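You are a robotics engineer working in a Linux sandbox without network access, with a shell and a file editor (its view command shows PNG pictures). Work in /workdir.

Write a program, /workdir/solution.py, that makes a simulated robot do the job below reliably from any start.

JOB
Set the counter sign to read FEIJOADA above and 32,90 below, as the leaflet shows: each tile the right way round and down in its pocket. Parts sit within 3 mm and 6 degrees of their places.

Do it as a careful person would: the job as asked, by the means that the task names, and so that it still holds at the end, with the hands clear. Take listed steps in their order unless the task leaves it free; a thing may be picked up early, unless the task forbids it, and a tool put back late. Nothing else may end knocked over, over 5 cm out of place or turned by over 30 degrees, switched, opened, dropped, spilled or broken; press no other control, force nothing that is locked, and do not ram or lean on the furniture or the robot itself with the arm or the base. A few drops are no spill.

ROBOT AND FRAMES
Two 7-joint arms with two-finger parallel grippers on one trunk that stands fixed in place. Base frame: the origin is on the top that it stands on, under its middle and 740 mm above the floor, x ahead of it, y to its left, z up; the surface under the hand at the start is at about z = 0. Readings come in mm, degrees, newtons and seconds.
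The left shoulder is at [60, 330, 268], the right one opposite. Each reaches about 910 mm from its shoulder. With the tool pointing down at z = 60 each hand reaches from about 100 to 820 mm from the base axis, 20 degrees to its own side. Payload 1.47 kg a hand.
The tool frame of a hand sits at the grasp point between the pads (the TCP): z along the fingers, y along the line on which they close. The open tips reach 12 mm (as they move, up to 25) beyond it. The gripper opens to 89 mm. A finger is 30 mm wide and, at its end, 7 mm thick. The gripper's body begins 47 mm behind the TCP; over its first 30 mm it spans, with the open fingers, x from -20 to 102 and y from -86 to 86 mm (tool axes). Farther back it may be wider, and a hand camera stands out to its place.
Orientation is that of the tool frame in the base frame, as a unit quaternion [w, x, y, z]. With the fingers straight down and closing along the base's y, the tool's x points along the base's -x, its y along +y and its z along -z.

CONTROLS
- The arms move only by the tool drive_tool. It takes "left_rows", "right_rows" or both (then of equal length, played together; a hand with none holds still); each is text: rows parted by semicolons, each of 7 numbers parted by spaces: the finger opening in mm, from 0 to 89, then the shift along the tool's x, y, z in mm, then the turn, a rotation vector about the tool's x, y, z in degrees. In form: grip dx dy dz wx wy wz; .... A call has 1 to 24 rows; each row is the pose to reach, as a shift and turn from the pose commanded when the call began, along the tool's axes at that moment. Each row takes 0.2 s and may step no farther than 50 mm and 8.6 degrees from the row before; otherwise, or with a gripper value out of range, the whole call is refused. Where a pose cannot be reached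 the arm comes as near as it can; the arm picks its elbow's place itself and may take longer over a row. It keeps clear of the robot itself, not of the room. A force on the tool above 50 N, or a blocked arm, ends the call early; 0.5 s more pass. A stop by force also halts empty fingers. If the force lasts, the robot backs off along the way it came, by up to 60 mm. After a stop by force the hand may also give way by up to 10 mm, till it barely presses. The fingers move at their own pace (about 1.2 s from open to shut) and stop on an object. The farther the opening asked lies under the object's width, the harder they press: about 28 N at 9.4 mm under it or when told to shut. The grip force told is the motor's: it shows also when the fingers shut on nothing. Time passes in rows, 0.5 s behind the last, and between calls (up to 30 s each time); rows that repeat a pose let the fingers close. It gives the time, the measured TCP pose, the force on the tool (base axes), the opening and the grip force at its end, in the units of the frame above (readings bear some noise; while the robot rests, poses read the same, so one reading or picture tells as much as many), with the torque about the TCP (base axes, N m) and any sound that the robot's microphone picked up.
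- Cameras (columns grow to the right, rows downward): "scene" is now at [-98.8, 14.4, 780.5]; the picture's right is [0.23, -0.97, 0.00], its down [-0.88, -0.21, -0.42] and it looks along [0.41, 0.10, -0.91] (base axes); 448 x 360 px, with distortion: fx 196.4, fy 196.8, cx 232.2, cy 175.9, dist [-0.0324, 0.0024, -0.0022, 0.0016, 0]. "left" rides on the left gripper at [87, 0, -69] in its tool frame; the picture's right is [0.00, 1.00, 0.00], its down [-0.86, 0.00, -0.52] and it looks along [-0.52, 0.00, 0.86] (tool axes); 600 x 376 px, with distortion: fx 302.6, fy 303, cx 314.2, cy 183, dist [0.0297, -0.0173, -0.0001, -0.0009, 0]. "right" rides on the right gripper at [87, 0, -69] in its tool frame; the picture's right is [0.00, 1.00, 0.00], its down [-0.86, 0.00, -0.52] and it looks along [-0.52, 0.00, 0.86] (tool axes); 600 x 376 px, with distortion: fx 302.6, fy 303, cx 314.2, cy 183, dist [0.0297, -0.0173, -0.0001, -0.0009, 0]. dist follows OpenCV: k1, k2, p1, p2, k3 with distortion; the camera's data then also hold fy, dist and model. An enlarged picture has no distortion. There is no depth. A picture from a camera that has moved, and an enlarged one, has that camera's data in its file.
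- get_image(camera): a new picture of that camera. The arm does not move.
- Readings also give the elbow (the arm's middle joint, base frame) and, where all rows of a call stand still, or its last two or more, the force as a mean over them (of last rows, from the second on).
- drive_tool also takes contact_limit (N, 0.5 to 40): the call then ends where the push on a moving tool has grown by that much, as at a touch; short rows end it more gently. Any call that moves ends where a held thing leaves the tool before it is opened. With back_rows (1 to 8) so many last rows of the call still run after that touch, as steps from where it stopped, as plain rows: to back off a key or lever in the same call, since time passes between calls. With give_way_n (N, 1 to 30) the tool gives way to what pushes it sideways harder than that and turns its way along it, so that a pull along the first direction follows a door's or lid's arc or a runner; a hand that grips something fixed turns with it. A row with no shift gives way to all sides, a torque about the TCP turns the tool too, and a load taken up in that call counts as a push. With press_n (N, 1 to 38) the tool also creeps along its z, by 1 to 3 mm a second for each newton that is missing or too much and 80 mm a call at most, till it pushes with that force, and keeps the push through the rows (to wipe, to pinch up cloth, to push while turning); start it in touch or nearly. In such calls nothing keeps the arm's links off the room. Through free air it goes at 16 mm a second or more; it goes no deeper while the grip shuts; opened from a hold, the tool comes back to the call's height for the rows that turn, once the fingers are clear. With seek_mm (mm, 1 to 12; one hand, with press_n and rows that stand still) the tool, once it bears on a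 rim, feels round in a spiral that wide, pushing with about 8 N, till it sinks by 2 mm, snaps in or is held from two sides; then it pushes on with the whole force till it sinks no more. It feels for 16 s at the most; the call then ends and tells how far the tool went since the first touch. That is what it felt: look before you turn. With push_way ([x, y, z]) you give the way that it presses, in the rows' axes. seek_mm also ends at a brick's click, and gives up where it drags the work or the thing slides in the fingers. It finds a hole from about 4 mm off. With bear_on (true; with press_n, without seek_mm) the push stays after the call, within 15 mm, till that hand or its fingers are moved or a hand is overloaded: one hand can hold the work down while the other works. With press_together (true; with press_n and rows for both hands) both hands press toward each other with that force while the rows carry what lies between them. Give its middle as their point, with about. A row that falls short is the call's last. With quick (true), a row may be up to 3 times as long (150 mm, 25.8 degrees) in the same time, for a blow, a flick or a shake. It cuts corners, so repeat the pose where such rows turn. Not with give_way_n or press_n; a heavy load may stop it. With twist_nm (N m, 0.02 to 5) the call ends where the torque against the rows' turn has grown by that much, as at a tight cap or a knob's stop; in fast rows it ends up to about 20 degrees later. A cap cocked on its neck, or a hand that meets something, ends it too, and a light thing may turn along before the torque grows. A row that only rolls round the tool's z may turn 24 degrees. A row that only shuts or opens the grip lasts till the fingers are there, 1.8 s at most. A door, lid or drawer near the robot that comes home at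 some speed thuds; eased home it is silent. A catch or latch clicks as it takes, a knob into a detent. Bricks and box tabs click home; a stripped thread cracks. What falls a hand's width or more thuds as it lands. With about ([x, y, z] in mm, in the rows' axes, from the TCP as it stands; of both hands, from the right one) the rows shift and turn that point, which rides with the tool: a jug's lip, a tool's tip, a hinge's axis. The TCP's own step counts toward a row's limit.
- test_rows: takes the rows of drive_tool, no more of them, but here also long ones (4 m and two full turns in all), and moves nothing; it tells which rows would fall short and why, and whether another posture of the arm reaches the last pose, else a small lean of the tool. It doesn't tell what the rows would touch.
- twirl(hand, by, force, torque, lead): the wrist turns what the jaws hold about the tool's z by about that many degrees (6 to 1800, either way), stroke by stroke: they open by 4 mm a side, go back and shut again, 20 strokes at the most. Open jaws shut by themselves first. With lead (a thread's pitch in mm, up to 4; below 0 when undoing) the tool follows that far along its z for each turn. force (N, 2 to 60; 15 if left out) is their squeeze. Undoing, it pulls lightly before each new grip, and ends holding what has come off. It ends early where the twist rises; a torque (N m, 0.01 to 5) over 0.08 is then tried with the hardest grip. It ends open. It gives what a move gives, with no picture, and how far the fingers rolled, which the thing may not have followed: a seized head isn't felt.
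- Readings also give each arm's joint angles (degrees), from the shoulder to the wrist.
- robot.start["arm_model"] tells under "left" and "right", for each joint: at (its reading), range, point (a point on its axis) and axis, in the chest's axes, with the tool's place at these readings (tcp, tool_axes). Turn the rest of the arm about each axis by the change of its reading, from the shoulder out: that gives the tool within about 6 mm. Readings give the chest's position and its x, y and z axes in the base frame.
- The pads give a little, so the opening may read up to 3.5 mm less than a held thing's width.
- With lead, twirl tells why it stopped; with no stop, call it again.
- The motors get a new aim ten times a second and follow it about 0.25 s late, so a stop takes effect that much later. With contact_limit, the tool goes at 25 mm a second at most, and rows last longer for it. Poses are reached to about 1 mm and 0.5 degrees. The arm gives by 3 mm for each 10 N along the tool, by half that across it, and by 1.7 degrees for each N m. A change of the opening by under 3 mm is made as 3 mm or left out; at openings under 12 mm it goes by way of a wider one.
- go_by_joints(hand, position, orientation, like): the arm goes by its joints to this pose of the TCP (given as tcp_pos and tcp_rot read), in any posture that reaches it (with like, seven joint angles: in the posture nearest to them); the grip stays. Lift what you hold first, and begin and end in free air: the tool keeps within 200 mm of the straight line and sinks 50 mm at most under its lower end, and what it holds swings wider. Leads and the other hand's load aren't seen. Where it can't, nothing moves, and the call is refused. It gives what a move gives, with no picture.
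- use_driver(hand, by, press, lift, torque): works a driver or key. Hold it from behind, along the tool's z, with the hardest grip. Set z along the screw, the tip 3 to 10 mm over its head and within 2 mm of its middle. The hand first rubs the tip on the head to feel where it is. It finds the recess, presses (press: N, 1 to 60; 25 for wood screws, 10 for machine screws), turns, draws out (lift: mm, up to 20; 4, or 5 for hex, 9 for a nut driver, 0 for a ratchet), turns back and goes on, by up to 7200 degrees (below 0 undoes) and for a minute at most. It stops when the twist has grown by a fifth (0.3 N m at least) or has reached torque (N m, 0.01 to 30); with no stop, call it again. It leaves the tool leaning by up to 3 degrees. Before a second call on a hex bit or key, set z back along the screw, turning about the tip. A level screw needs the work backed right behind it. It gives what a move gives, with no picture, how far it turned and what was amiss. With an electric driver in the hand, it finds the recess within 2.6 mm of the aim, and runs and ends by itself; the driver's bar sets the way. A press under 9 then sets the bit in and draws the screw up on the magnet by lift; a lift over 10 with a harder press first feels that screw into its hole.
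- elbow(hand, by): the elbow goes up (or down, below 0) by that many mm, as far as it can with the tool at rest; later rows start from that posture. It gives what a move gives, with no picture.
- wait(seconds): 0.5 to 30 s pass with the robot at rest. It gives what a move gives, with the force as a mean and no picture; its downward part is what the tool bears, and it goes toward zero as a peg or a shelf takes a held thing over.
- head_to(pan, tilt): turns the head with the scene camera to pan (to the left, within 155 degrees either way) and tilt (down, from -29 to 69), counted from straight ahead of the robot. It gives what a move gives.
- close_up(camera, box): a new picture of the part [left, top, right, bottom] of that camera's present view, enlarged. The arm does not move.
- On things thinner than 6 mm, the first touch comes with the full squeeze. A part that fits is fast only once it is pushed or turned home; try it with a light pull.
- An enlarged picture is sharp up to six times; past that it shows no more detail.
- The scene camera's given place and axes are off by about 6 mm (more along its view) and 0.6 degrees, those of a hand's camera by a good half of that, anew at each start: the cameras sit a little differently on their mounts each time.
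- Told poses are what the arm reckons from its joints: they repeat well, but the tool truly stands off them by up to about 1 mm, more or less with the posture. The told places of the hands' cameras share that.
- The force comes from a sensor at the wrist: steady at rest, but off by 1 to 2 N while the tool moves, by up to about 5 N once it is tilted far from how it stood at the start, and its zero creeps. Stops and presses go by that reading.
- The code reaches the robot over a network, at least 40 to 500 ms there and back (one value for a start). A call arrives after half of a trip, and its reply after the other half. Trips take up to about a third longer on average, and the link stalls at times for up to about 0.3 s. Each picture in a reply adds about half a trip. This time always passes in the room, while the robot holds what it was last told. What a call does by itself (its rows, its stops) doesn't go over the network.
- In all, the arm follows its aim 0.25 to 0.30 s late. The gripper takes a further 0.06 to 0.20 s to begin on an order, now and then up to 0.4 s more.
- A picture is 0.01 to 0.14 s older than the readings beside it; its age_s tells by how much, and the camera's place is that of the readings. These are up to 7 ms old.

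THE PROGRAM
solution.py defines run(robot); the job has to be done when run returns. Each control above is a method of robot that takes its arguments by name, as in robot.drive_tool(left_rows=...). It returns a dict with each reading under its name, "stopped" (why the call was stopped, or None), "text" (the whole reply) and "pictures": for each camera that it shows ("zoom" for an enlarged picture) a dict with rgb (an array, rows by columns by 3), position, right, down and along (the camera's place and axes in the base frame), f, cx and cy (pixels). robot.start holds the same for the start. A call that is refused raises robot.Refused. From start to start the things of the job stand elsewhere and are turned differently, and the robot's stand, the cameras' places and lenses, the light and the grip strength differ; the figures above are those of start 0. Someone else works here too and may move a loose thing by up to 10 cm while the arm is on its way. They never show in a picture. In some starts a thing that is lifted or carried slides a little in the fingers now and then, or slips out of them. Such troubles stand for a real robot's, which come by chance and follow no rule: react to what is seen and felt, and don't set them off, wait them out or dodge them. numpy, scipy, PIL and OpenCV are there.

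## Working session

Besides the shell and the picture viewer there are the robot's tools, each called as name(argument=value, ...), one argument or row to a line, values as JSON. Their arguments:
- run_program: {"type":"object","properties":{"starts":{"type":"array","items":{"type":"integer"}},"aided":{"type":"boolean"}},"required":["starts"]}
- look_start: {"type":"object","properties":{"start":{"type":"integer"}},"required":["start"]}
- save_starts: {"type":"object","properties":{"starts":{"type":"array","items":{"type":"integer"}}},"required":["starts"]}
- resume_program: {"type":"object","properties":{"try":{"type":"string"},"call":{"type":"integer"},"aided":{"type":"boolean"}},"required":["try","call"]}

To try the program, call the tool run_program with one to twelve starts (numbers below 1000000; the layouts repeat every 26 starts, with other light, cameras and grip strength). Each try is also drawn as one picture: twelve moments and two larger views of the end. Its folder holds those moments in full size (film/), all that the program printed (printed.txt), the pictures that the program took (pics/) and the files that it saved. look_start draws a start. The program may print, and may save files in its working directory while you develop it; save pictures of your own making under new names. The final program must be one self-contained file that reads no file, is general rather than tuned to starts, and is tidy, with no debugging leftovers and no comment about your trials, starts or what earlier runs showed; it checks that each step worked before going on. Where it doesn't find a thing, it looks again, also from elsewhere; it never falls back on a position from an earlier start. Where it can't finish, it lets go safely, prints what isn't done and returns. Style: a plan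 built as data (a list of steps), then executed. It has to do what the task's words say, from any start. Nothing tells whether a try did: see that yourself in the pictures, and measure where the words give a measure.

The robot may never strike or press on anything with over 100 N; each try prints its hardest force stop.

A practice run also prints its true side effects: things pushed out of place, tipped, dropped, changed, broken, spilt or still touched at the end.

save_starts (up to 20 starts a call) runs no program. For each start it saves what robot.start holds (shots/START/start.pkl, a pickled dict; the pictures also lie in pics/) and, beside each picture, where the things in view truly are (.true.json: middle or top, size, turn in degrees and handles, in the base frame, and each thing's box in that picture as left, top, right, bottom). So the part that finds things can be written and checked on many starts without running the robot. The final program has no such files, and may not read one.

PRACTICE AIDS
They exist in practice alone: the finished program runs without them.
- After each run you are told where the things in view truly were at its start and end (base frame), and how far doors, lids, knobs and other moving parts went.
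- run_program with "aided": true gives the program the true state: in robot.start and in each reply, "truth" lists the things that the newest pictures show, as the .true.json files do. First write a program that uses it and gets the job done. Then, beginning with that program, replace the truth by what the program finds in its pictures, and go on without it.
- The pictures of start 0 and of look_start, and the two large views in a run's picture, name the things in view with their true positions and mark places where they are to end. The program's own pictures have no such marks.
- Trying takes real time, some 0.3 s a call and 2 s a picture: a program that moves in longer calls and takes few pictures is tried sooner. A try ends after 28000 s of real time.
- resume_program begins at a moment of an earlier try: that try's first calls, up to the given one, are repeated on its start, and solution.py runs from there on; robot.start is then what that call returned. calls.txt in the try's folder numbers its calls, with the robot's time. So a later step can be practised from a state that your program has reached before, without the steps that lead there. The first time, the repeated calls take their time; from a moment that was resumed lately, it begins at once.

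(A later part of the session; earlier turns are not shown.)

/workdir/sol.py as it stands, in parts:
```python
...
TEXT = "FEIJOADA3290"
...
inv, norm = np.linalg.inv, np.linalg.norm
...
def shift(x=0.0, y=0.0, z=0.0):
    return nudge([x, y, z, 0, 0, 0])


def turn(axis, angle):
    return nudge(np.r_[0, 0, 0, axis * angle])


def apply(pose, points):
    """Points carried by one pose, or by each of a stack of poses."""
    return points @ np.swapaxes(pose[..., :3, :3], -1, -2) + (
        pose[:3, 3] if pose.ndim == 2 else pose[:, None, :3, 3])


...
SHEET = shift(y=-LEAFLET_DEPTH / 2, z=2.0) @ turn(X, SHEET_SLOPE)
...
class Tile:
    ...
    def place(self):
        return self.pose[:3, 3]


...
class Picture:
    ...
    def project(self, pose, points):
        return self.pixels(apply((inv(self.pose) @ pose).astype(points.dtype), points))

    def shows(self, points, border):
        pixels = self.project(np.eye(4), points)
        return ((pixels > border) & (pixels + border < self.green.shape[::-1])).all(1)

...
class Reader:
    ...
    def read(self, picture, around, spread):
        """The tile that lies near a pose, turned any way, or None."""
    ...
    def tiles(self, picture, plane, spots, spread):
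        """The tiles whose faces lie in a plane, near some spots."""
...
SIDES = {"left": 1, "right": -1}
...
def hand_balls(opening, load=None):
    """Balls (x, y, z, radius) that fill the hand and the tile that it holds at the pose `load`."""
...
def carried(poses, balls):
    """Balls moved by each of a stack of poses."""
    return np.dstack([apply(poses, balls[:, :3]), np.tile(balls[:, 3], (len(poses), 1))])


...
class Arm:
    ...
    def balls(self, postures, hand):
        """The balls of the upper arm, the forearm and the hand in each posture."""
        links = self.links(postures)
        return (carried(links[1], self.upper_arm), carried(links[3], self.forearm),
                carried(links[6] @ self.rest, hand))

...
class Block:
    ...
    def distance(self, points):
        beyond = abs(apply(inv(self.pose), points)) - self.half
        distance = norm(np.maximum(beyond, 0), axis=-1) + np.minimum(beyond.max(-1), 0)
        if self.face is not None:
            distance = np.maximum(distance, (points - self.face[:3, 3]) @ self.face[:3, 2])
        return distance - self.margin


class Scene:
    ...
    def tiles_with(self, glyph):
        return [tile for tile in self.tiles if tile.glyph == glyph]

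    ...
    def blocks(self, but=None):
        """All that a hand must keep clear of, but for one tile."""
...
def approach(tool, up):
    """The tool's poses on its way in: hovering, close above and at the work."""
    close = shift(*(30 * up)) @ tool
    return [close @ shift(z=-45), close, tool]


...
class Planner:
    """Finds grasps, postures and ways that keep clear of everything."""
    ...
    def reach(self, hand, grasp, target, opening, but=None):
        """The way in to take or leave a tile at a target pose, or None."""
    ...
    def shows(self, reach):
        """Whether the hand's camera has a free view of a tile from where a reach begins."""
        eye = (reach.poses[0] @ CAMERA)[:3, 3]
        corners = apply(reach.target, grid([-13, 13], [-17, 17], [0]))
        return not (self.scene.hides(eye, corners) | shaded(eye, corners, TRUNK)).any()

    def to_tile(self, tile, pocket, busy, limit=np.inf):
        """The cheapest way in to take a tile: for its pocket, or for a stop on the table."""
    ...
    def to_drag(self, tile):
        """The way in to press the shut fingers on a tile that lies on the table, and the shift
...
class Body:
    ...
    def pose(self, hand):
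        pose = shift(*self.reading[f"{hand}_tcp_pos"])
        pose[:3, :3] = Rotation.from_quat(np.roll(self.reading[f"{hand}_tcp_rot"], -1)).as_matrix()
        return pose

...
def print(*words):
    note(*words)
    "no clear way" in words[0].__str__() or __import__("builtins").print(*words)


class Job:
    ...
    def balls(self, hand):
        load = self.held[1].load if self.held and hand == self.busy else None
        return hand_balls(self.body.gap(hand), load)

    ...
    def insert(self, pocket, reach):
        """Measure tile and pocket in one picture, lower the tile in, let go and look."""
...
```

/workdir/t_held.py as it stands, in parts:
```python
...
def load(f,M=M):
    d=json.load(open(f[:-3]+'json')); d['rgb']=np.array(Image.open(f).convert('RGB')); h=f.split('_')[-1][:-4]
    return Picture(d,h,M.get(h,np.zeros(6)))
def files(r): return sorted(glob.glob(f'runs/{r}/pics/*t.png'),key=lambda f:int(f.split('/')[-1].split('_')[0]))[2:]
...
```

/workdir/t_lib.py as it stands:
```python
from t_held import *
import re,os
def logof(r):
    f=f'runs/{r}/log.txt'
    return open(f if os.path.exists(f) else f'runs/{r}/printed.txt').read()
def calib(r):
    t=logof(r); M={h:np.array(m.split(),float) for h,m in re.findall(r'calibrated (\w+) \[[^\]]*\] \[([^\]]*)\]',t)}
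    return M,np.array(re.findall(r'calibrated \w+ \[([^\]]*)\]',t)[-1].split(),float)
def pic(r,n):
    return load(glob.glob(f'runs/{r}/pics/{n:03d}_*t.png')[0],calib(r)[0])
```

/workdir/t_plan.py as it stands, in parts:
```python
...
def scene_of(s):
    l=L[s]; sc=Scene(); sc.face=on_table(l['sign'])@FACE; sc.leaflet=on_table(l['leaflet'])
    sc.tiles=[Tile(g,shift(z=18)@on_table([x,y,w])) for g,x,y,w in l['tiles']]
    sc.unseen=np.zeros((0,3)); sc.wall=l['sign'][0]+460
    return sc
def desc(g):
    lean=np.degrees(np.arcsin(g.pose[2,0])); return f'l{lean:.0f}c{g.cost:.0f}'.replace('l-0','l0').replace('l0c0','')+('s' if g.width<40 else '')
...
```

```bash
cd /workdir; grep -n -B3 -A40 "set the E: LOST" runs/022_start11/log.txt | cut -c1-200; grep -n "saw" runs/022_start11/log.txt | head -8 | cut -c1-300; grep -n "calibrated" runs/022_start11/log.txt; python3 -c "
import pickle
L=pickle.load(open('layouts.pkl','rb')); print(type(L)); print(L[11] if not isinstance(L,list) else L[11])"; cat t_plan.py; cat t_held.py | head -30
```

```text
108-   pic 400.0 right
109-   search E [-30. -91.  18.] 555 True
110-   TRUE E [([146.0, 195.0, 9.0], -178.0, 180, [32.0, 42.0, 18.0])]
111:set the E: LOST
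112-  drag I left [ 57. -40.  18.] [ 56. -21.   0.] 83 [  63.   35.    3.  101.   28.   95. -155.]
113-   in False [-0.1  0.3  0.   0.1  0.1  0.3]
114-set the I: the tile was not felt where it had been seen
115-   pic 435.3 left
116-   search I [ 60. -31.  18.] 1060 True
117-   saw [('I', -81.0, -8.0, 18.0)]
118-   TRUE I [([570.0, 481.0, 9.0], -26.0, 0, [32.0, 42.0, 18.0])]
119-  take I right [-81.  -8.  18.] cost 109 32.0 77 [137.  18.  -1. 122. -30.  78. 153.]
120-set the I: the right arm found no clear way
121-  take I right [-81.  -8.  18.] cost 155 32.0 43 [130.   5.  -0. 133. -24.  63. -35.]
122-set the I: the right arm found no clear way
123-  take I right [-81.  -8.  18.] cost 150 32.0 29 [142.  31.  -1. 110. -32.  91. 157.]
124-set the I: the right arm found no clear way
125-  take I left [-81.  -8.  18.] cost 155 32.0 44 [148.   7. -20. 131. -22.  62. -38.]
126-set the I: the left arm found no clear way
127-  take I left [-81.  -8.  18.] cost 150 32.0 26 [141.  33.  -1. 108. -33.  92. 156.]
128-set the I: the left arm found no clear way
129-  take I left [-81.  -8.  18.] cost 161 42.0 528 [  62.   50.   55.   93.  -18.   98. -144.]
130-set the I: the left arm found no clear way
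131-  take I left [-81.  -8.  18.] cost 109 32.0 76 [136.  19.  -1. 119. -30.  78. 152.]
132-set the I: the left arm found no clear way
133-  take I left [-81.  -8.  18.] cost 150 42.0 627 [  79.   55.   35.   78.   -6.  111. -153.]
134-set the I: the left arm found no clear way
135-  take I right [-81.  -8.  18.] cost 352 42.0 625 [  79.   55.   35.   79.   -6.  111. -153.]
136-set the I: the right arm found no clear way
137-set the I: the I is out of reach
138-  take J left [350. 412.  18.] cost 0 42.0 0 [-16. -21.   0. 160.  -0.  41.  86.]
139-   pic 488.3 left
140-   in False [-0.2 -0.7  0.4  0.  -0.2  0.1]
141-  insert 20 [ 38. -41.   1. 169. -13.  42. 138.]
142-   DROP J [358. 335. 158.] speed 55 tilt 0
143-   SLIP [[-0.2, 0.98, 0.0, 357.6], [0.98, 0.2, -0.0, 335.2], [-0.0, 0.0, -1.0, 157.8]] 500.9
144-set the J: the J slipped out of the fingers
145-   pic 510.4 left
146-   search J [360. 299.  80.] 1060 True
147-   saw [('P', 250.0, 561.0, 18.0), ('J', 358.0, 358.0, 18.0), ('I', 570.0, 481.0, 18.0)]
148-   TRUE J [([357.0, 357.0, 9.0], -78.0, 0, [32.0, 42.0, 18.0])]
149-  take J left [358. 358.  18.] cost 0 42.0 0 [ -5. -22.   0. 161.  -0.  41.  96.]
150-   pic 522.6 left
151-set the J: the tile needs another grasp
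6:   saw [('E', 212.0, -73.0, 18.0), ('O', 288.0, -97.0, 18.0), ('J', 350.0, 413.0, 18.0), ('2', 354.0, -125.0, 18.0), ('R', 419.0, 400.0, 18.0), ('F', 447.0, -130.0, 18.0), ('3', 230.0, 379.0, 18.0)]
13:   saw [('D', 345.0, -227.0, 18.0)]
21:   saw [('F', 447.0, -51.0, 18.0)]
32:   saw [('F', 453.0, 20.0, 18.0)]
46:   saw [('9', 203.0, -188.0, 18.0)]
54:   saw [('E', 132.0, 263.0, 18.0), ('0', 236.0, 496.0, 18.0), ('5', 334.0, 479.0, 18.0)]
61:   saw [('A', 96.0, 455.0, 18.0), ('E', 133.0, 265.0, 18.0)]
68:   saw [('E', 133.0, 265.0, 18.0)]
5:calibrated right [306.72 149.57 -89.66] [ 2.9  -0.6  -8.42  0.14  0.26  0.02] [240, 240, 235] 0.39
10:calibrated left [306.46 149.86 -90.1 ] [ 2.52 -0.9   7.14  0.16 -0.37 -0.09] [234, 236, 226] 0.32
<class 'dict'>
{'dir': 'runs/009_start11', 'tiles': [('F', 444.0, -129.0, -78.0), ('E', 210.0, -71.0, -1.0), ('I', 570.0, 481.0, -26.0), ('J', 351.0, 413.0, -78.0), ('O', 286.0, -96.0, -176.0), ('D', 346.0, -224.0, 90.0), ('A', 179.0, -295.0, -135.0), ('3', 231.0, 380.0, -147.0), ('2', 352.0, -123.0, -85.0), ('9', 202.0, -187.0, -15.0), ('0', 237.0, 497.0, 94.0), ('R', 420.0, 400.0, -93.0), ('5', 335.0, 480.0, -83.0), ('P', 250.0, 560.0, -100.0), ('A', 96.0, 456.0, -42.0)], 'sign': (306.0, 150.0, -90.0), 'leaflet': (607.0, 130.0, -96.0)}
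from sol import *
import pickle,time,sys
L=pickle.load(open('layouts.pkl','rb')); st=pickle.load(open('shots/0/start.pkl','rb'))
arms={h:Arm(st,h) for h in SIDES}
LIM=330
def scene_of(s):
    l=L[s]; sc=Scene(); sc.face=on_table(l['sign'])@FACE; sc.leaflet=on_table(l['leaflet'])
    sc.tiles=[Tile(g,shift(z=18)@on_table([x,y,w])) for g,x,y,w in l['tiles']]
    sc.unseen=np.zeros((0,3)); sc.wall=l['sign'][0]+460
    return sc
def desc(g):
    lean=np.degrees(np.arcsin(g.pose[2,0])); return f'l{lean:.0f}c{g.cost:.0f}'.replace('l-0','l0').replace('l0c0','')+('s' if g.width<40 else '')
if __name__=='__main__':
  for s in map(int,sys.argv[1:]):
    sc=scene_of(s); P=Planner(arms,sc); out=[]; busy='left'; t0=time.time(); q={h:PARKED for h in SIDES}; legs=[]
    def go(h,post,balls):
        for o in SIDES:
            if o!=h and q[o] is not PARKED:
                w=P.way(o,q[o],PARKED,hand_balls(56),q[h]); q[o]=PARKED
                if w is None: out.append('NOPARK')
        w=P.way(h,q[h],post,balls,PARKED); q[h]=post
        if w is None: out.append('NOWAY')
        else: legs.append(len(w))
    for h in SIDES:
        for hd in (90,180,270):
            v=P.view(h,sc.face[:3,3],hd,(290,380))
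            if v is None: out.append('NOVIEW')
            else: go(h,v,hand_balls(89))
    for k,g in enumerate(TEXT):
        t=[t for t in sc.tiles if t.glyph==g][0]; txt=g+':'
        for it in range(4):
            r=P.to_tile(t,k,busy,LIM)
            if not r:
                d=P.to_drag(t); r=P.to_tile(t,k,busy)
                if d:
                    txt+=f'DRAG({t.place[0]:.0f},{t.place[1]:.0f};{"none" if not r else desc(r.grasp)+"!%.0f"%r.strain}){d[0].hand[0].upper()}{desc(d[0].grasp)}!{d[0].strain:.0f}{d[1][:2].round()}'; busy=d[0].hand; go(busy,d[0].posture,hand_balls(0)); t.pose=shift(*d[1])@t.pose; continue
            if not r: txt+=f'NONE({t.place[0]:.0f},{t.place[1]:.0f})'; break
            busy=r.hand; txt+=r.hand[0].upper()+desc(r.grasp)+(f'!{r.strain:.0f}' if r.strain>120 else ''); go(busy,r.posture,hand_balls(r.grasp.opening)); sc.tiles.remove(t)
            p=P.to_pocket(busy,r.grasp,k)
            if p: txt+=(f'/!{p.strain:.0f}' if p.strain>120 else ''); go(busy,p.posture,hand_balls(r.grasp.width,r.grasp.load)); sc.seated.add(k); break
            p=P.to_stop(busy,r.grasp,t.place,k); go(busy,p.posture,hand_balls(r.grasp.width,r.grasp.load))
            t=Tile(g,p.target); sc.tiles.append(t); txt+=f'>({t.place[0]:.0f},{t.place[1]:.0f})'
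        out.append(txt)
    print(s,' '.join(out),f'{time.time()-t0:.1f}s legs {np.mean(legs):.1f} {max(legs)}',flush=True)
from sol import *
import json,glob,sys
from PIL import Image
np.set_printoptions(precision=2,suppress=True,linewidth=160)
M={'left':np.array([0.67,3.84,1.4,-0.26,-0.24,-0.04]),'right':np.array([3.83,3.83,.75,.09,.31,.02])}
def load(f,M=M):
    d=json.load(open(f[:-3]+'json')); d['rgb']=np.array(Image.open(f).convert('RGB')); h=f.split('_')[-1][:-4]
    return Picture(d,h,M.get(h,np.zeros(6)))
def files(r): return sorted(glob.glob(f'runs/{r}/pics/*t.png'),key=lambda f:int(f.split('/')[-1].split('_')[0]))[2:]
if __name__=='__main__':
    rd=Reader(); G=[g for g in list_grasps() if g.seats and g.cost==0]; res={}
    F=files('011_start16')
    for f in F[6::2]:
        p=load(f); tool=p.told@inv(CAMERA)
        for names in ('FEIJOAD','3290'):
            sc=rd.scores(p,names,np.array([tool@g.load for g in G])); i,j=np.unravel_index(sc.argmax(),sc.shape)
            if sc.max()>.5:
                g=names[j]; pose=tool@G[i].load; q=rd.fit(p,g,pose,(3,1,3,.3,10,.3)); s=as_six(inv(pose)@q)*[1-2*i,1,1,1,1-2*i,1]
                if rd.score(p,g,q)>0: res.setdefault(g,[]).append(np.r_[s[[0,2,4]],rd.score(p,g,q)])
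    for g,r in res.items(): r=np.array(r); print(' ',g,len(r),'x z pitch score',np.median(r,0),r.std(0),r[:,3].min().round(2))
    P=[load(f) for f in F[:6]]
    for ps in (P[:3],P[3:]):
        print([find_leaflet([p],np.array([605,30,-92.]),[((24,24,6),(3,3,1.5))]) for p in ps], find_leaflet(ps,np.array([605,30,-92.]),[((24,24,6),(3,3,1.5))]))
        for p in ps:
            f,m=fit_sign(p,on_table([306,50,-90])@FACE,range(12),(6,6,6,1,1,1)); print(as_six(inv(on_table([306,50,-90])@FACE)@f),len(m))
```

```bash
cd /workdir; cat mont.py; python3 - <<'E'
import re,glob
for r in ('022_start11','022_start13','022_start16','022_start22'):
    L=open(f'runs/{r}/log.txt').read().split('\n'); n=0
    F=sorted(glob.glob(f'runs/{r}/pics/*.png'))
    print(r,len(F),sum('   pic' in l for l in L),F[:6])
E
sed -n 60,112p runs/022_start11/log.txt | cut -c1-150
```

```text
import sys,cv2,numpy as np
out=sys.argv[1]; fs=sys.argv[2:]
ims=[cv2.resize(cv2.imread(f),(600,376)) for f in fs]
for im,f in zip(ims,fs): cv2.putText(im,f.split('/')[-1],(5,15),0,.5,(0,255,255),1)
while len(ims)%2: ims.append(ims[0]*0)
cv2.imwrite(out,np.vstack([np.hstack(ims[i:i+2]) for i in range(0,len(ims),2)]))
022_start11 122 119 ['runs/022_start11/pics/000_left.png', 'runs/022_start11/pics/000_right.png', 'runs/022_start11/pics/000_scene.png', 'runs/022_start11/pics/011_scene.png', 'runs/022_start11/pics/017_right.png', 'runs/022_start11/pics/021_right.png']
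022_start13 164 161 ['runs/022_start13/pics/000_left.png', 'runs/022_start13/pics/000_right.png', 'runs/022_start13/pics/000_scene.png', 'runs/022_start13/pics/011_scene.png', 'runs/022_start13/pics/017_right.png', 'runs/022_start13/pics/021_right.png']
022_start16 131 128 ['runs/022_start16/pics/000_left.png', 'runs/022_start16/pics/000_right.png', 'runs/022_start16/pics/000_scene.png', 'runs/022_start16/pics/013_scene.png', 'runs/022_start16/pics/019_right.png', 'runs/022_start16/pics/023_right.png']
022_start22 124 121 ['runs/022_start22/pics/000_left.png', 'runs/022_start22/pics/000_right.png', 'runs/022_start22/pics/000_scene.png', 'runs/022_start22/pics/013_scene.png', 'runs/022_start22/pics/019_right.png', 'runs/022_start22/pics/023_right.png']
   search E [150. 239.  18.] 1060 True
   saw [('A', 96.0, 455.0, 18.0), ('E', 133.0, 265.0, 18.0)]
   TRUE E [([133.0, 265.0, 9.0], 4.0, 0, [32.0, 42.0, 18.0])]
  drag E right [133. 265.  18.] [ -19. -108.    0.] 28 [  57.   58.    6.   63.   43.   94. -130.]
   in False [ 0.5 -0.4  0.7  0.2 -0.  -0. ]
set the E: the tile was not felt where it had been seen
   pic 270.2 right
   search E [150. 239.  18.] 1060 True
   saw [('E', 133.0, 265.0, 18.0)]
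   TRUE E [([133.0, 266.0, 9.0], 4.0, 0, [32.0, 42.0, 18.0])]
  drag E right [133. 265.  18.] [ -19. -108.    0.] 57 [  55.   34.    7.  105.   65.   64. -133.]
   in False [-0.2  0.   0.4  0.  -0.1  0.1]
   drawn None [ -19.  -106.6   -1.6]
  take E right [114. 158.  18.] cost 0 42.0 0 [  84.   13.    0.  122.   -0.   45. -101.]
   pic 303.0 right
   in False [-0.1  0.3 -0.3  0.  -0.   0. ]
  insert 11 [ 74.  31.  -3.  89. -15.  56. -10.]
   DROP E [236. 172. 174.] speed 34 tilt 2
   SLIP [[-0.98, 0.18, 0.03, 235.6], [0.18, 0.98, -0.0, 172.8], [-0.03, 0.01, -1.0, 174.4]] 316.9
set the E: the E slipped out of the fingers
   pic 321.7 right
   search E [270. 179.  80.] 1060 True
   saw [('I', 250.0, 567.0, 18.0)]
   TRUE E [([146.0, 195.0, 9.0], -178.0, 180, [32.0, 42.0, 18.0])]
   pic 326.7 right
   search E [360. 209.  80.] 913 True
   saw [('I', 568.0, 481.0, 18.0)]
   TRUE E [([146.0, 195.0, 9.0], -178.0, 180, [32.0, 42.0, 18.0])]
   pic 333.1 right
   search E [90. 29. 18.] 831 True
   saw [('I', 57.0, -40.0, 18.0)]
   TRUE E [([146.0, 195.0, 9.0], -178.0, 180, [32.0, 42.0, 18.0])]
   pic 344.3 right
   search E [ 60. 179.  18.] 740 True
   TRUE E [([146.0, 195.0, 9.0], -178.0, 180, [32.0, 42.0, 18.0])]
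   search E [120. 389.  18.] 732 False
   pic 349.8 right
   search E [420. 269.  18.] 726 True
   TRUE E [([146.0, 195.0, 9.0], -178.0, 180, [32.0, 42.0, 18.0])]
   search E [  0. 269.  18.] 707 False
   pic 366.1 left
   search E [ 90. 509.  18.] 701 True
   TRUE E [([146.0, 195.0, 9.0], -178.0, 180, [32.0, 42.0, 18.0])]
   pic 380.9 left
   search E [ 420. -151.   18.] 627 True
   saw [('A', 179.0, -296.0, 18.0)]
   TRUE E [([146.0, 195.0, 9.0], -178.0, 180, [32.0, 42.0, 18.0])]
the left arm found no clear way
   pic 400.0 right
   search E [-30. -91.  18.] 555 True
   TRUE E [([146.0, 195.0, 9.0], -178.0, 180, [32.0, 42.0, 18.0])]
set the E: LOST
  drag I left [ 57. -40.  18.] [ 56. -21.   0.] 83 [  63.   35.    3.  101.   28.   95. -155.]
```

```bash
cd /workdir; cat > t_tum.py <<'E'
from t_lib import *
from builtins import print
import ast
def dataset(runs=('022_start11','022_start13','022_start16','022_start22')):
    out=[]
    for r in runs:
        F=sorted(glob.glob(f'runs/{r}/pics/*.png'),key=lambda f:int(f.split('/')[-1].split('_')[0]))[3:]; n=-1
        for l in open(f'runs/{r}/log.txt'):
            if l.startswith('   pic'): n+=1
            m=re.match(r'   TRUE (\w) (.*)',l)
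            if m: out.append((r,F[n],m[1],ast.literal_eval(m[2])))
    return out
if __name__=='__main__':
    crops=[]; seen={}
    for r,f,g,T in dataset():
        p=load(f,calib(r)[0])
        for c,yaw,tilt,size in T:
            if tilt>=25:
                px=p.project(np.eye(4),np.array([c]))[0]
                if (px>20).all() and px[0]<580 and px[1]<356:
                    k=(r,tuple(c)); seen[k]=seen.get(k,0)+1
                    if seen[k]<=3:
                        im=cv2.getRectSubPix(p.rgb.astype(np.uint8),(100,100),tuple(map(float,px))); im=cv2.resize(im,(200,200),interpolation=cv2.INTER_CUBIC)[...,::-1].copy()
                        cv2.putText(im,f"{r[-2:]} {f.split('/')[-1][:-4]} {g} {tilt}",(2,12),0,.42,(0,255,0),1); crops.append(im)
    while len(crops)%7: crops.append(crops[0]*0)
    cv2.imwrite('view/tum.png',np.vstack([np.hstack(crops[i:i+7]) for i in range(0,len(crops),7)])); print(len(crops))
E
python3 t_tum.py; python3 - <<'E'
import glob
r='022_start11'
F=sorted(glob.glob(f'/workdir/runs/{r}/pics/*.png'),key=lambda f:int(f.split('/')[-1].split('_')[0]))[3:]; n=-1; out=[]
for l in open(f'/workdir/runs/{r}/log.txt'):
    if l.startswith('   pic'): n+=1
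    if "('I', 57.0" in l or "('I', -81" in l or "('I', 250" in l: out.append(F[n])
print(out)
import os; os.system('cd /workdir; python3 mont.py view/fi.png '+' '.join(out))
E
```

```text
56
['/workdir/runs/022_start11/pics/193_right.png', '/workdir/runs/022_start11/pics/200_right.png', '/workdir/runs/022_start11/pics/249_left.png']
```

View /workdir/view/tum.png

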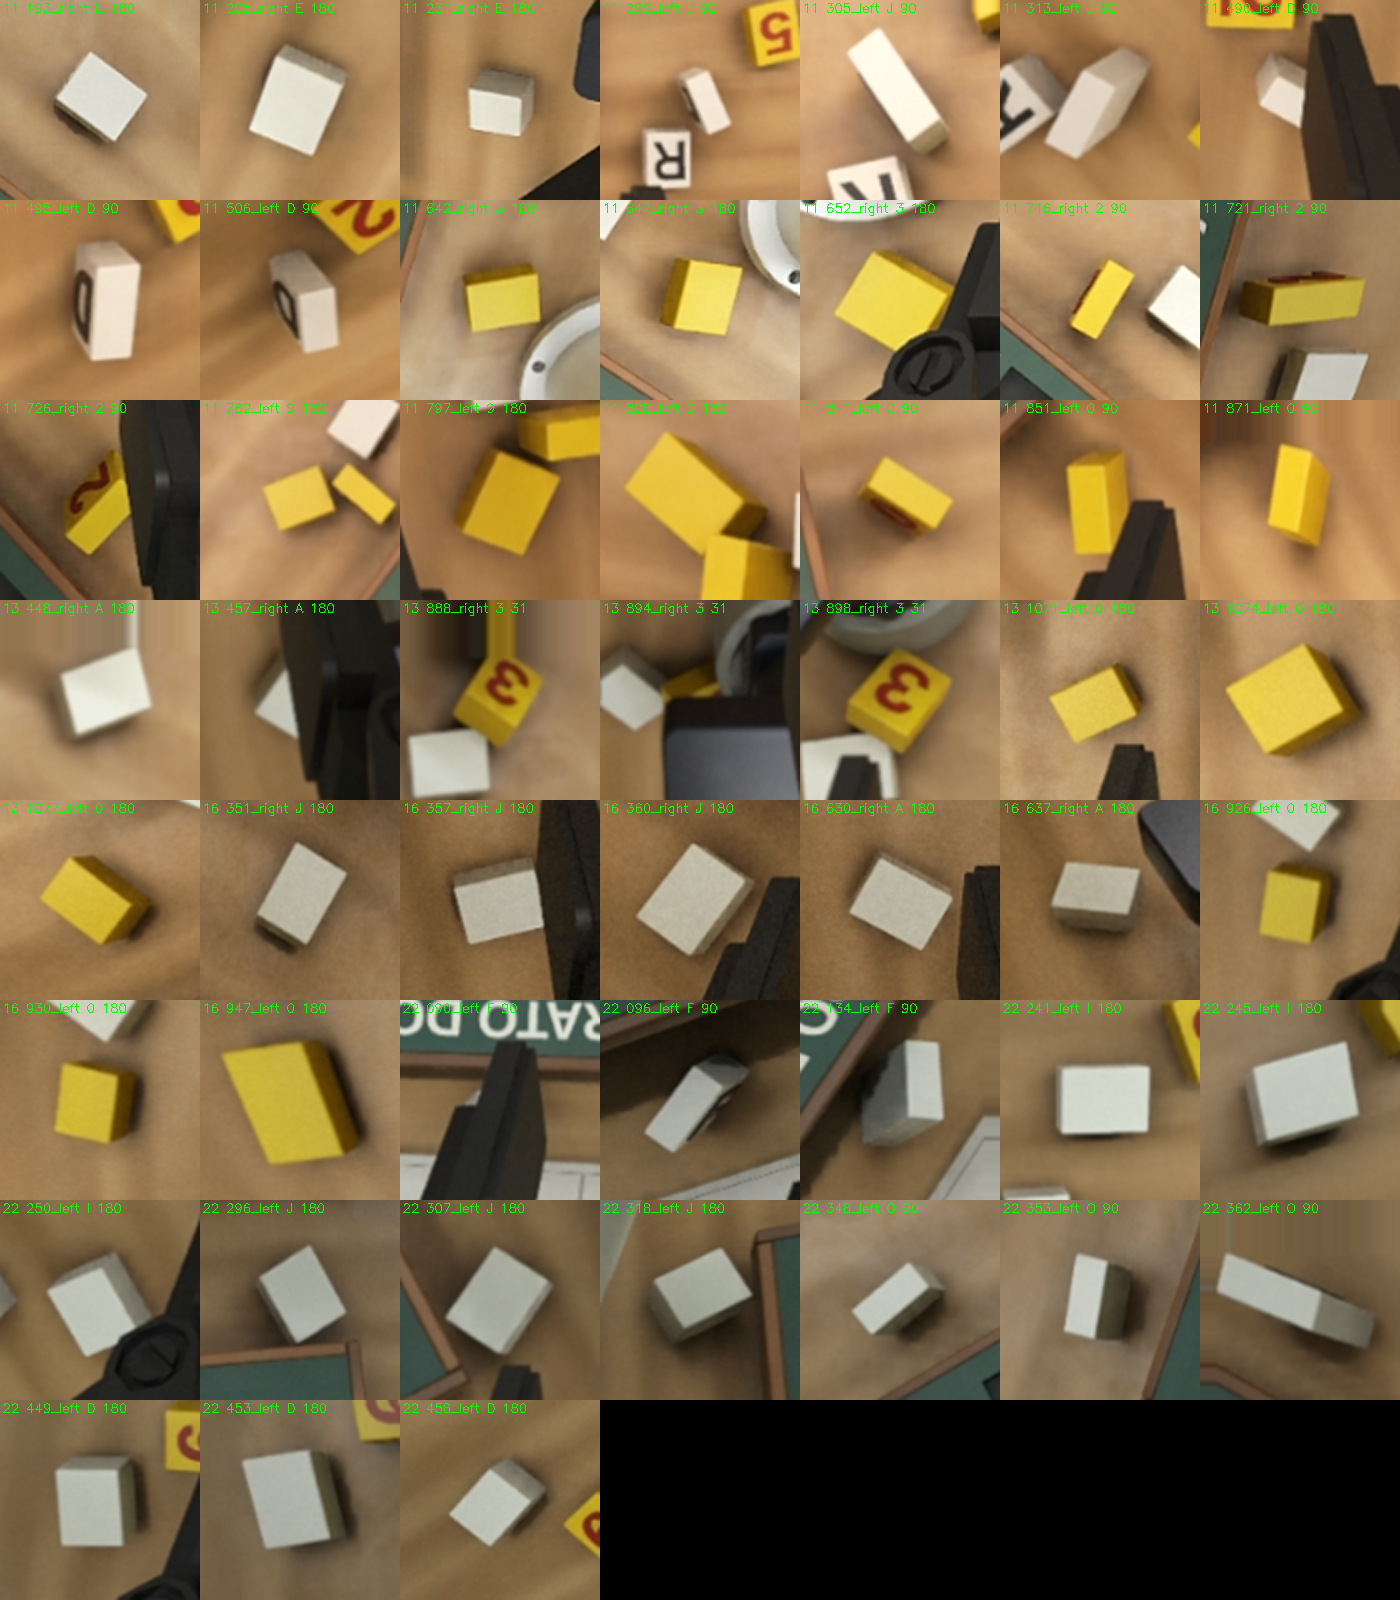

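View /workdir/view/fi.png

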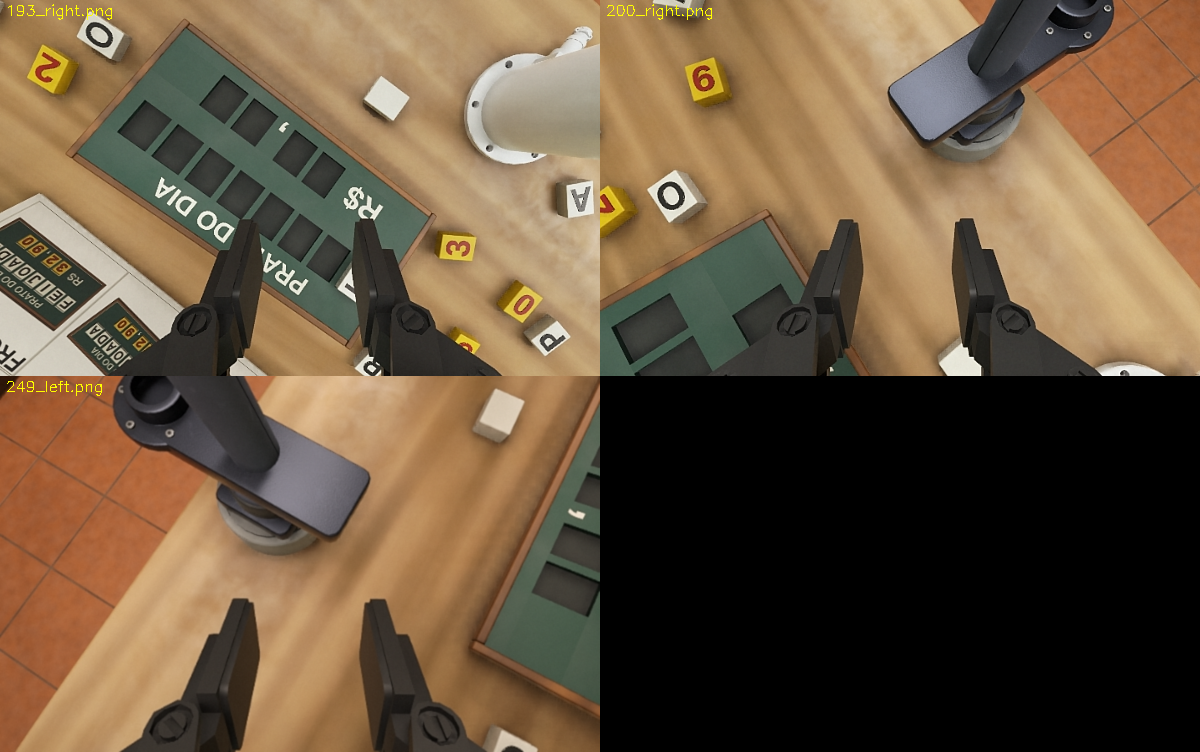

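```bash
cd /workdir; grep -n -B14 "out of reach" runs/022_start22/log.txt runs/022_start13/log.txt | cut -c1-190 | sed 's/runs.022_//'; grep -n -B12 -A5 "no tile" runs/022_start13/log.txt | cut -c1-170; grep -n -A22 "DROP O \[336" runs/022_start16/log.txt | cut -c1-170
```

```text
start22/log.txt-270-   saw [('A', 258.0, 136.0, 53.0)]
start22/log.txt-271-   in False [-0.4  0.  -0.2 -0.1  0.2  0.2]
start22/log.txt-272-  insert 7 [  52.   20.    0.  101.   13.   69. -133.]
start22/log.txt-273-   DROP A [271. 129. 154.] speed 33 tilt 25
start22/log.txt-274-   SLIP [[-1.0, -0.0, -0.1, 271.5], [-0.0, 1.0, 0.01, 129.6], [0.1, 0.01, -1.0, 154.2]] 876.0
start22/log.txt-275-set the A: the A slipped out of the fingers
start22/log.txt-276-   pic 880.5 right
start22/log.txt-277-   search A [270. 160.  80.] 1116 True
start22/log.txt-278-   saw [('A', 254.0, 155.0, 43.0)]
start22/log.txt-279-   TRUE A [([327.0, 190.0, 57.0], -90.0, 15, [32.0, 42.0, 18.0]), ([257.0, 154.0, 38.0], -90.0, 15, [32.0, 42.0, 18.0])]
start22/log.txt-280-  take A right [254. 155.  43.] cost 169 42.0 75 [  46.   16.   35.  118.  -37.   55. -165.]
start22/log.txt-281-   pic 886.8 right
start22/log.txt-282-   seated A [-4.2  4.1  0.5  1.4 -0.2 14.9] 0.31
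start22/log.txt-283-set the A: the tile needs another grasp
start22/log.txt:284:set the A: the A is out of reach
--
start22/log.txt-333-   search 2 [450. -80.  18.] 1114 True
start22/log.txt-334-   saw [('2', 456.0, -85.0, 18.0)]
start22/log.txt-335-   TRUE 2 [([456.0, -86.0, 9.0], 83.0, 0, [32.0, 42.0, 18.0])]
start22/log.txt-336-  take 2 right [456. -85.  18.] cost 28 42.0 0 [ 32.  10.   0. 127.   0.  44. 129.]
start22/log.txt-337-   pic 1053.7 right
start22/log.txt-338-   in False [-0.5 -0.1 -0.4  0.1  0.1 -0.2]
start22/log.txt-339-  insert 22 [ 81.  28.  -3.  97. -17.  53.  -3.]
start22/log.txt-340-   DROP 2 [273. 215. 138.] speed 90 tilt 13
start22/log.txt-341-   SLIP [[0.34, 0.91, 0.23, 272.5], [0.94, -0.35, -0.02, 215.4], [0.06, 0.22, -0.97, 137.6]] 1069.8
start22/log.txt-342-set the 2: the 2 slipped out of the fingers
start22/log.txt-343-   pic 1076.2 right
start22/log.txt-344-   search 2 [270. 220.  80.] 1114 True
start22/log.txt-345-   saw [('2', 301.0, 153.0, 54.0)]
start22/log.txt-346-   TRUE 2 [([298.0, 156.0, 58.0], -134.0, 5, [32.0, 42.0, 18.0])]
start22/log.txt:347:set the 2: the 2 is out of reach
--
start13/log.txt-117-  take I right [360. 150.  84.] cost 0 42.0 4 [55. 23.  0. 96.  6. 63. 70.]
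start13/log.txt-118-   pic 412.3 right
start13/log.txt-119-   seated I [ 6.  0.  0. -0.  0. -0.] 0.07
start13/log.txt-120-   in False [ 0.2  0.2  0.3  0.  -0.1 -0.2]
start13/log.txt-121-   STOPPED drive_tool 421.7 stopped in row 5 (right hand): the held thing left the tool; the commanded pose is now the measured one
start13/log.txt-122-   SLIP [[0.92, -0.38, -0.04, 359.3], [-0.38, -0.92, 0.04, 147.2], [-0.05, -0.02, -1.0, 173.5]] 421.7
start13/log.txt-123-set the I: the I slipped out of the fingers
start13/log.txt-124-   STOPPED go_by_joints 422.7 stopped (right hand): the held thing left the tool; the commanded pose is now the measured one
start13/log.txt-125-   STOP: stopped (right hand): the held thing left the tool; the commanded pose is now the measured one [ 56.  20.   1. 100.   3.  59.  77.] [ 55.  23.   1.  87.
start13/log.txt-126-the right arm was stopped on its way: stopped (right hand): the held thing left the tool; the commanded pose is now the measured one
start13/log.txt-127-   pic 437.4 left
start13/log.txt-128-   search I [330. 110.  80.] 1067 True
start13/log.txt-129-   saw [('I', 430.0, 156.0, 18.0)]
start13/log.txt-130-   TRUE I [([431.0, 156.0, 9.0], 82.0, 0, [32.0, 42.0, 18.0])]
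start13/log.txt:131:set the I: the I is out of reach
425-   search A [ 600. -610.   18.] 22 True
426-   search A [  60. -400.   18.] 12 False
427-   pic 1461.4 right
428-   search A [ 270. -460.   18.] 10 True
429-   pic 1464.9 right
430-   search A [   0. -580.   18.] 8 True
431-   pic 1475.1 left
432-   search A [720. 650.  18.] 5 True
433-   pic 1479.4 left
434-   search A [ 60. 680.  18.] 3 True
435-   pic 1491.8 right
436-   search A [ 690. -610.   18.] 2 True
437:set the A: no tile A is to be seen
438-  take 3 right [ 97. 157.  18.] cost 0 42.0 0 [  86.   13.    0.  123.    0.   45. -132.]
439-   pic 1501.4 right
440-   in False [ 0.1  0.1  0.2  0.   0.  -0.1]
441-  insert 15 [ 75.   2.  -2. 133. -21.  42.  -2.]
442-   DROP 3 [230.  90. 133.] speed 45 tilt 15
197:   DROP O [336.  -2. 153.] speed 93 tilt 15
198-   SLIP [[-0.19, 0.96, 0.21, 336.0], [0.97, 0.15, 0.18, -1.8], [0.14, 0.24, -0.96, 152.3]] 574.0
199-set the O: the O slipped out of the fingers
200-   pic 579.3 right
201-   search O [330. -10.  80.] 1067 True
202-   TRUE O [([335.0, -32.0, 65.0], -107.0, 15, [32.0, 42.0, 18.0])]
203-   pic 582.8 right
204-   search O [390.  50.  80.] 903 True
205-   saw [('O', 333.0, -33.0, 70.0)]
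206-   TRUE O [([335.0, -32.0, 65.0], -107.0, 15, [32.0, 42.0, 18.0])]
207-  take O right [333. -33.  70.] cost 0 42.0 11 [ 53. -15.   1. 148. -17.  40.  -5.]
208-   pic 590.6 right
209-   seated O [-4.7 -6.5 -0.  -0.3  0.3 -2.8] 0.22
210-set the O: the tile was not where it had been seen
211-   pic 597.4 right
212-   search O [330. -10.  80.] 1067 True
213-   TRUE O [([335.0, -32.0, 65.0], -107.0, 15, [32.0, 42.0, 18.0])]
214-   pic 602.0 right
215-   search O [ 150. -100.   18.] 907 True
216-   TRUE O [([335.0, -32.0, 65.0], -107.0, 15, [32.0, 42.0, 18.0])]
217-   pic 606.5 right
218-   search O [420. 140.  18.] 844 True
219-   TRUE O [([335.0, -32.0, 65.0], -107.0, 15, [32.0, 42.0, 18.0])]
```

```bash
cd /workdir; cat > t_case.py <<'E'
from t_plan import *
from builtins import print
def case(s,glyph,pose,done,pocket):
    sc=scene_of(s); P=Planner(arms,sc)
    for k in done:
        sc.tiles.remove(sc.tiles_with(TEXT[k])[0]); sc.seated.add(k)
    t=sc.tiles_with(glyph)[0]; t.pose=pose
    print(L[s]['sign'],L[s]['leaflet'],[(u.glyph,u.place.round()) for u in sc.tiles if norm(u.place-t.place)<100])
    r=P.to_tile(t,pocket,'left'); d=P.to_drag(t)
    print('take',r and (r.hand,desc(r.grasp),r.strain),'drag',d and (d[0].hand,d[0].strain,d[1]))
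    ok=[(h,desc(g),P.shows(r)) for g in P.grasps for h in SIDES for r in [P.reach(h,g,t.pose,g.opening,t)] if r]
    print(len(ok),ok[:10])
    return sc,P,t
if __name__=='__main__':
    case(13,'I',shift(430,156,18)@turn(Z,82),[0,1],2)
E
python3 t_case.py; sed -n 100,131p runs/022_start13/log.txt | cut -c1-200; grep -n "calibrated\|saw" runs/022_start13/log.txt | head -14 | cut -c1-250
```

```text
(306.0, 50.0, -90.0) (569.0, -2.0, -84.0) [('I', array([430., 156.,  18.]))]
take None drag None
0 []
   in False [-0.   0.3 -0.2  0.   0.  -0. ]
  insert 13 [ 46. -30.   2. 161. -16.  39. -31.]
   DROP I [323. 126. 155.] speed 62 tilt 13
   SLIP [[0.28, -0.93, 0.23, 323.0], [-0.96, -0.28, 0.02, 126.4], [0.04, -0.23, -0.97, 155.3]] 374.6
set the I: the I slipped out of the fingers
   pic 382.5 left
   search I [300. 110.  80.] 1067 True
   saw [('I', 359.0, 150.0, 78.0)]
   TRUE I [([357.0, 151.0, 78.0], -21.0, 5, [32.0, 42.0, 18.0])]
  take I right [359. 150.  78.] cost 19 42.0 11 [  50.   22.    1.   99.   18.   62. -119.]
   pic 400.8 right
   seated I [ 6.  -4.5 -0.  -0.   0.  -0. ] 0.1
set the I: the tile was not where it had been seen
  take I right [358. 151.  81.] cost 28 42.0 22 [ 74.  17.  -4. 110. -33.  54. -69.]
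   pic 406.0 right
   seated I [ 6.  -0.7 -0.2 -0.1 -0.   0.2] 0.54
set the I: the tile was not where it had been seen
  take I right [360. 150.  84.] cost 0 42.0 4 [55. 23.  0. 96.  6. 63. 70.]
   pic 412.3 right
   seated I [ 6.  0.  0. -0.  0. -0.] 0.07
   in False [ 0.2  0.2  0.3  0.  -0.1 -0.2]
   STOPPED drive_tool 421.7 stopped in row 5 (right hand): the held thing left the tool; the commanded pose is now the measured one
   SLIP [[0.92, -0.38, -0.04, 359.3], [-0.38, -0.92, 0.04, 147.2], [-0.05, -0.02, -1.0, 173.5]] 421.7
set the I: the I slipped out of the fingers
   STOPPED go_by_joints 422.7 stopped (right hand): the held thing left the tool; the commanded pose is now the measured one
   STOP: stopped (right hand): the held thing left the tool; the commanded pose is now the measured one [ 56.  20.   1. 100.   3.  59.  77.] [ 55.  23.   1.  87.   6.  79. -39.] [ 55.7  19.9   1.2 100
the right arm was stopped on its way: stopped (right hand): the held thing left the tool; the commanded pose is now the measured one
   pic 437.4 left
   search I [330. 110.  80.] 1067 True
   saw [('I', 430.0, 156.0, 18.0)]
   TRUE I [([431.0, 156.0, 9.0], 82.0, 0, [32.0, 42.0, 18.0])]
set the I: the I is out of reach
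5:calibrated right [305.13  49.86 -89.73] [ 0.48  1.17 -3.28  0.23  0.08  0.01] [240, 238, 234] 0.37
6:   saw [('3', 95.0, 156.0, 18.0)]
7:   saw [('E', 237.0, -196.0, 18.0), ('J', 276.0, 282.0, 18.0), ('R', 418.0, 301.0, 18.0)]
11:calibrated left [305.48  49.75 -89.9 ] [ 0.71 -2.43  0.8  -0.02  0.17  0.02] [239, 240, 239] 0.33
12:   saw [('O', 367.0, -205.0, 18.0)]
22:   saw [('A', 193.0, 329.0, 18.0), ('P', 249.0, 460.0, 18.0), ('5', 335.0, 380.0, 18.0)]
25:   saw [('I', 555.0, 312.0, 18.0)]
28:   saw [('A', 277.0, -348.0, 18.0), ('D', 350.0, -446.0, 18.0), ('2', 400.0, -287.0, 18.0), ('F', 491.0, -314.0, 18.0)]
38:   saw [('F', 490.0, -324.0, 18.0)]
49:   saw [('F', 495.0, -325.0, 18.0)]
71:   saw [('E', 240.0, 61.0, 43.0)]
83:   saw [('E', 170.0, 123.0, 18.0)]
107:   saw [('I', 359.0, 150.0, 78.0)]
129:   saw [('I', 430.0, 156.0, 18.0)]
```

```bash
cd /workdir; cat > /tmp/a.py <<'E'
import sys; sys.path.insert(0,'/workdir')
from t_case import *
sc,P,t=case(13,'I',shift(430,156,18)@turn(Z,82),[0,1],2)
rows=[]
for g in P.grasps:
    poses=approach(t.pose@g.pose,Z); balls=np.vstack([hand_balls(g.opening),hand_balls(g.width)]); held=carried(np.array(poses),balls)
    c=[(b.distance(held[...,:3])-held[...,3]) for b in sc.blocks(t)]
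    m=[x.min() for x in c]; k=int(np.argmin(m)); i=np.unravel_index(c[k].argmin(),c[k].shape)
    rows.append((round(min(m),1),desc(g),k,i[0],balls[i[1]].round()))
for r in sorted(rows,key=lambda r:-r[0])[:12]: print(r)
print(apply(sc.leaflet@SHEET,np.array([[-210,0,0],[210,0,0],[-210,304,0.]])))
E
python3 /tmp/a.py; python3 mont.py view/a.png $(ls runs/022_start13/pics/*t.png | sort | awk -F/ '{split($4,a,"_"); if (a[1]+0>215 && a[1]+0<275) print}' | tail -6); ls runs/022_start13/pics/*t.png | head -50 | tr '\n' ' ' | sed 's/runs.022_start13.pics.//g'
```

```text
(306.0, 50.0, -90.0) (569.0, -2.0, -84.0) [('I', array([430., 156.,  18.]))]
take None drag None
0 []
(np.float64(-3.2), 'l0c210s', 3, np.int64(2), array([-13.,  24.,  21.,   4.]))
(np.float64(-3.2), 'l15c229s', 2, np.int64(2), array([  0.,  40., -34.,  14.]))
(np.float64(-3.2), 'l-15c259s', 2, np.int64(2), array([  0., -40., -34.,  14.]))
(np.float64(-3.4), 'l0c180s', 3, np.int64(2), array([-13.,  26.,  20.,   4.]))
(np.float64(-3.7), 'l-15c109s', 3, np.int64(2), array([-13.,  24.,  21.,   4.]))
(np.float64(-3.8), 'l-15c79s', 2, np.int64(2), array([  0., -43., -35.,  14.]))
(np.float64(-3.8), 'l15c199s', 2, np.int64(2), array([  0.,  43., -35.,  14.]))
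(np.float64(-3.8), 'l-15c229s', 2, np.int64(2), array([  0., -43., -35.,  14.]))
(np.float64(-4.7), 'l15c49s', 3, np.int64(2), array([ 93.,   0., -86.,  30.]))
(np.float64(-4.7), 'l15c79s', 3, np.int64(2), array([ 93.,   0., -86.,  30.]))
(np.float64(-4.8), 'l0c60s', 3, np.int64(2), array([-13.,  24.,  21.,   4.]))
(np.float64(-5.0), 'l0c30s', 3, np.int64(2), array([-13.,  26.,  20.,   4.]))
[[ 451.07765981  196.76260132    2.        ]
 [ 494.97961438 -220.93659473    2.        ]
 [ 602.24498791  212.65092774  265.27172275]]
000_left.png 000_right.png 017_right.png 021_right.png 026_right.png 036_left.png 041_left.png 045_left.png 067_right.png 074_right.png 079_right.png 085_right.png 093_right.png 1002_left.png 1013_left.png 1018_left.png 1027_left.png 1034_left.png 1041_left.png 1054_left.png 1059_left.png 1071_left.png 1074_left.png 1077_left.png 1080_left.png 1084_left.png 108_right.png 1092_left.png 1096_left.png 1102_right.png 1105_right.png 1108_right.png 1111_right.png 115_right.png 129_right.png 136_right.png 146_right.png 156_right.png 161_right.png 175_right.png 182_right.png 195_right.png 202_right.png 210_right.png 222_right.png 231_left.png 245_left.png 255_right.png 259_right.png 264_right.png 
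```

```bash
cd /workdir; python3 - <<'E'
from t_tum import *
D=[d for d in dataset(('022_start16',)) if d[2]=='O'][:7]
print([d[1] for d in D])
F=files('022_start16'); i=F.index(D[1][1])
os.system('python3 mont.py view/a.png '+' '.join([D[0][1],D[1][1],F[i+1],D[2][1],D[3][1],D[4][1]]))
E
```

```text
['runs/022_start16/pics/394_right.png', 'runs/022_start16/pics/397_right.png', 'runs/022_start16/pics/407_right.png', 'runs/022_start16/pics/410_right.png', 'runs/022_start16/pics/413_right.png', 'runs/022_start16/pics/416_right.png', 'runs/022_start16/pics/419_right.png']
```

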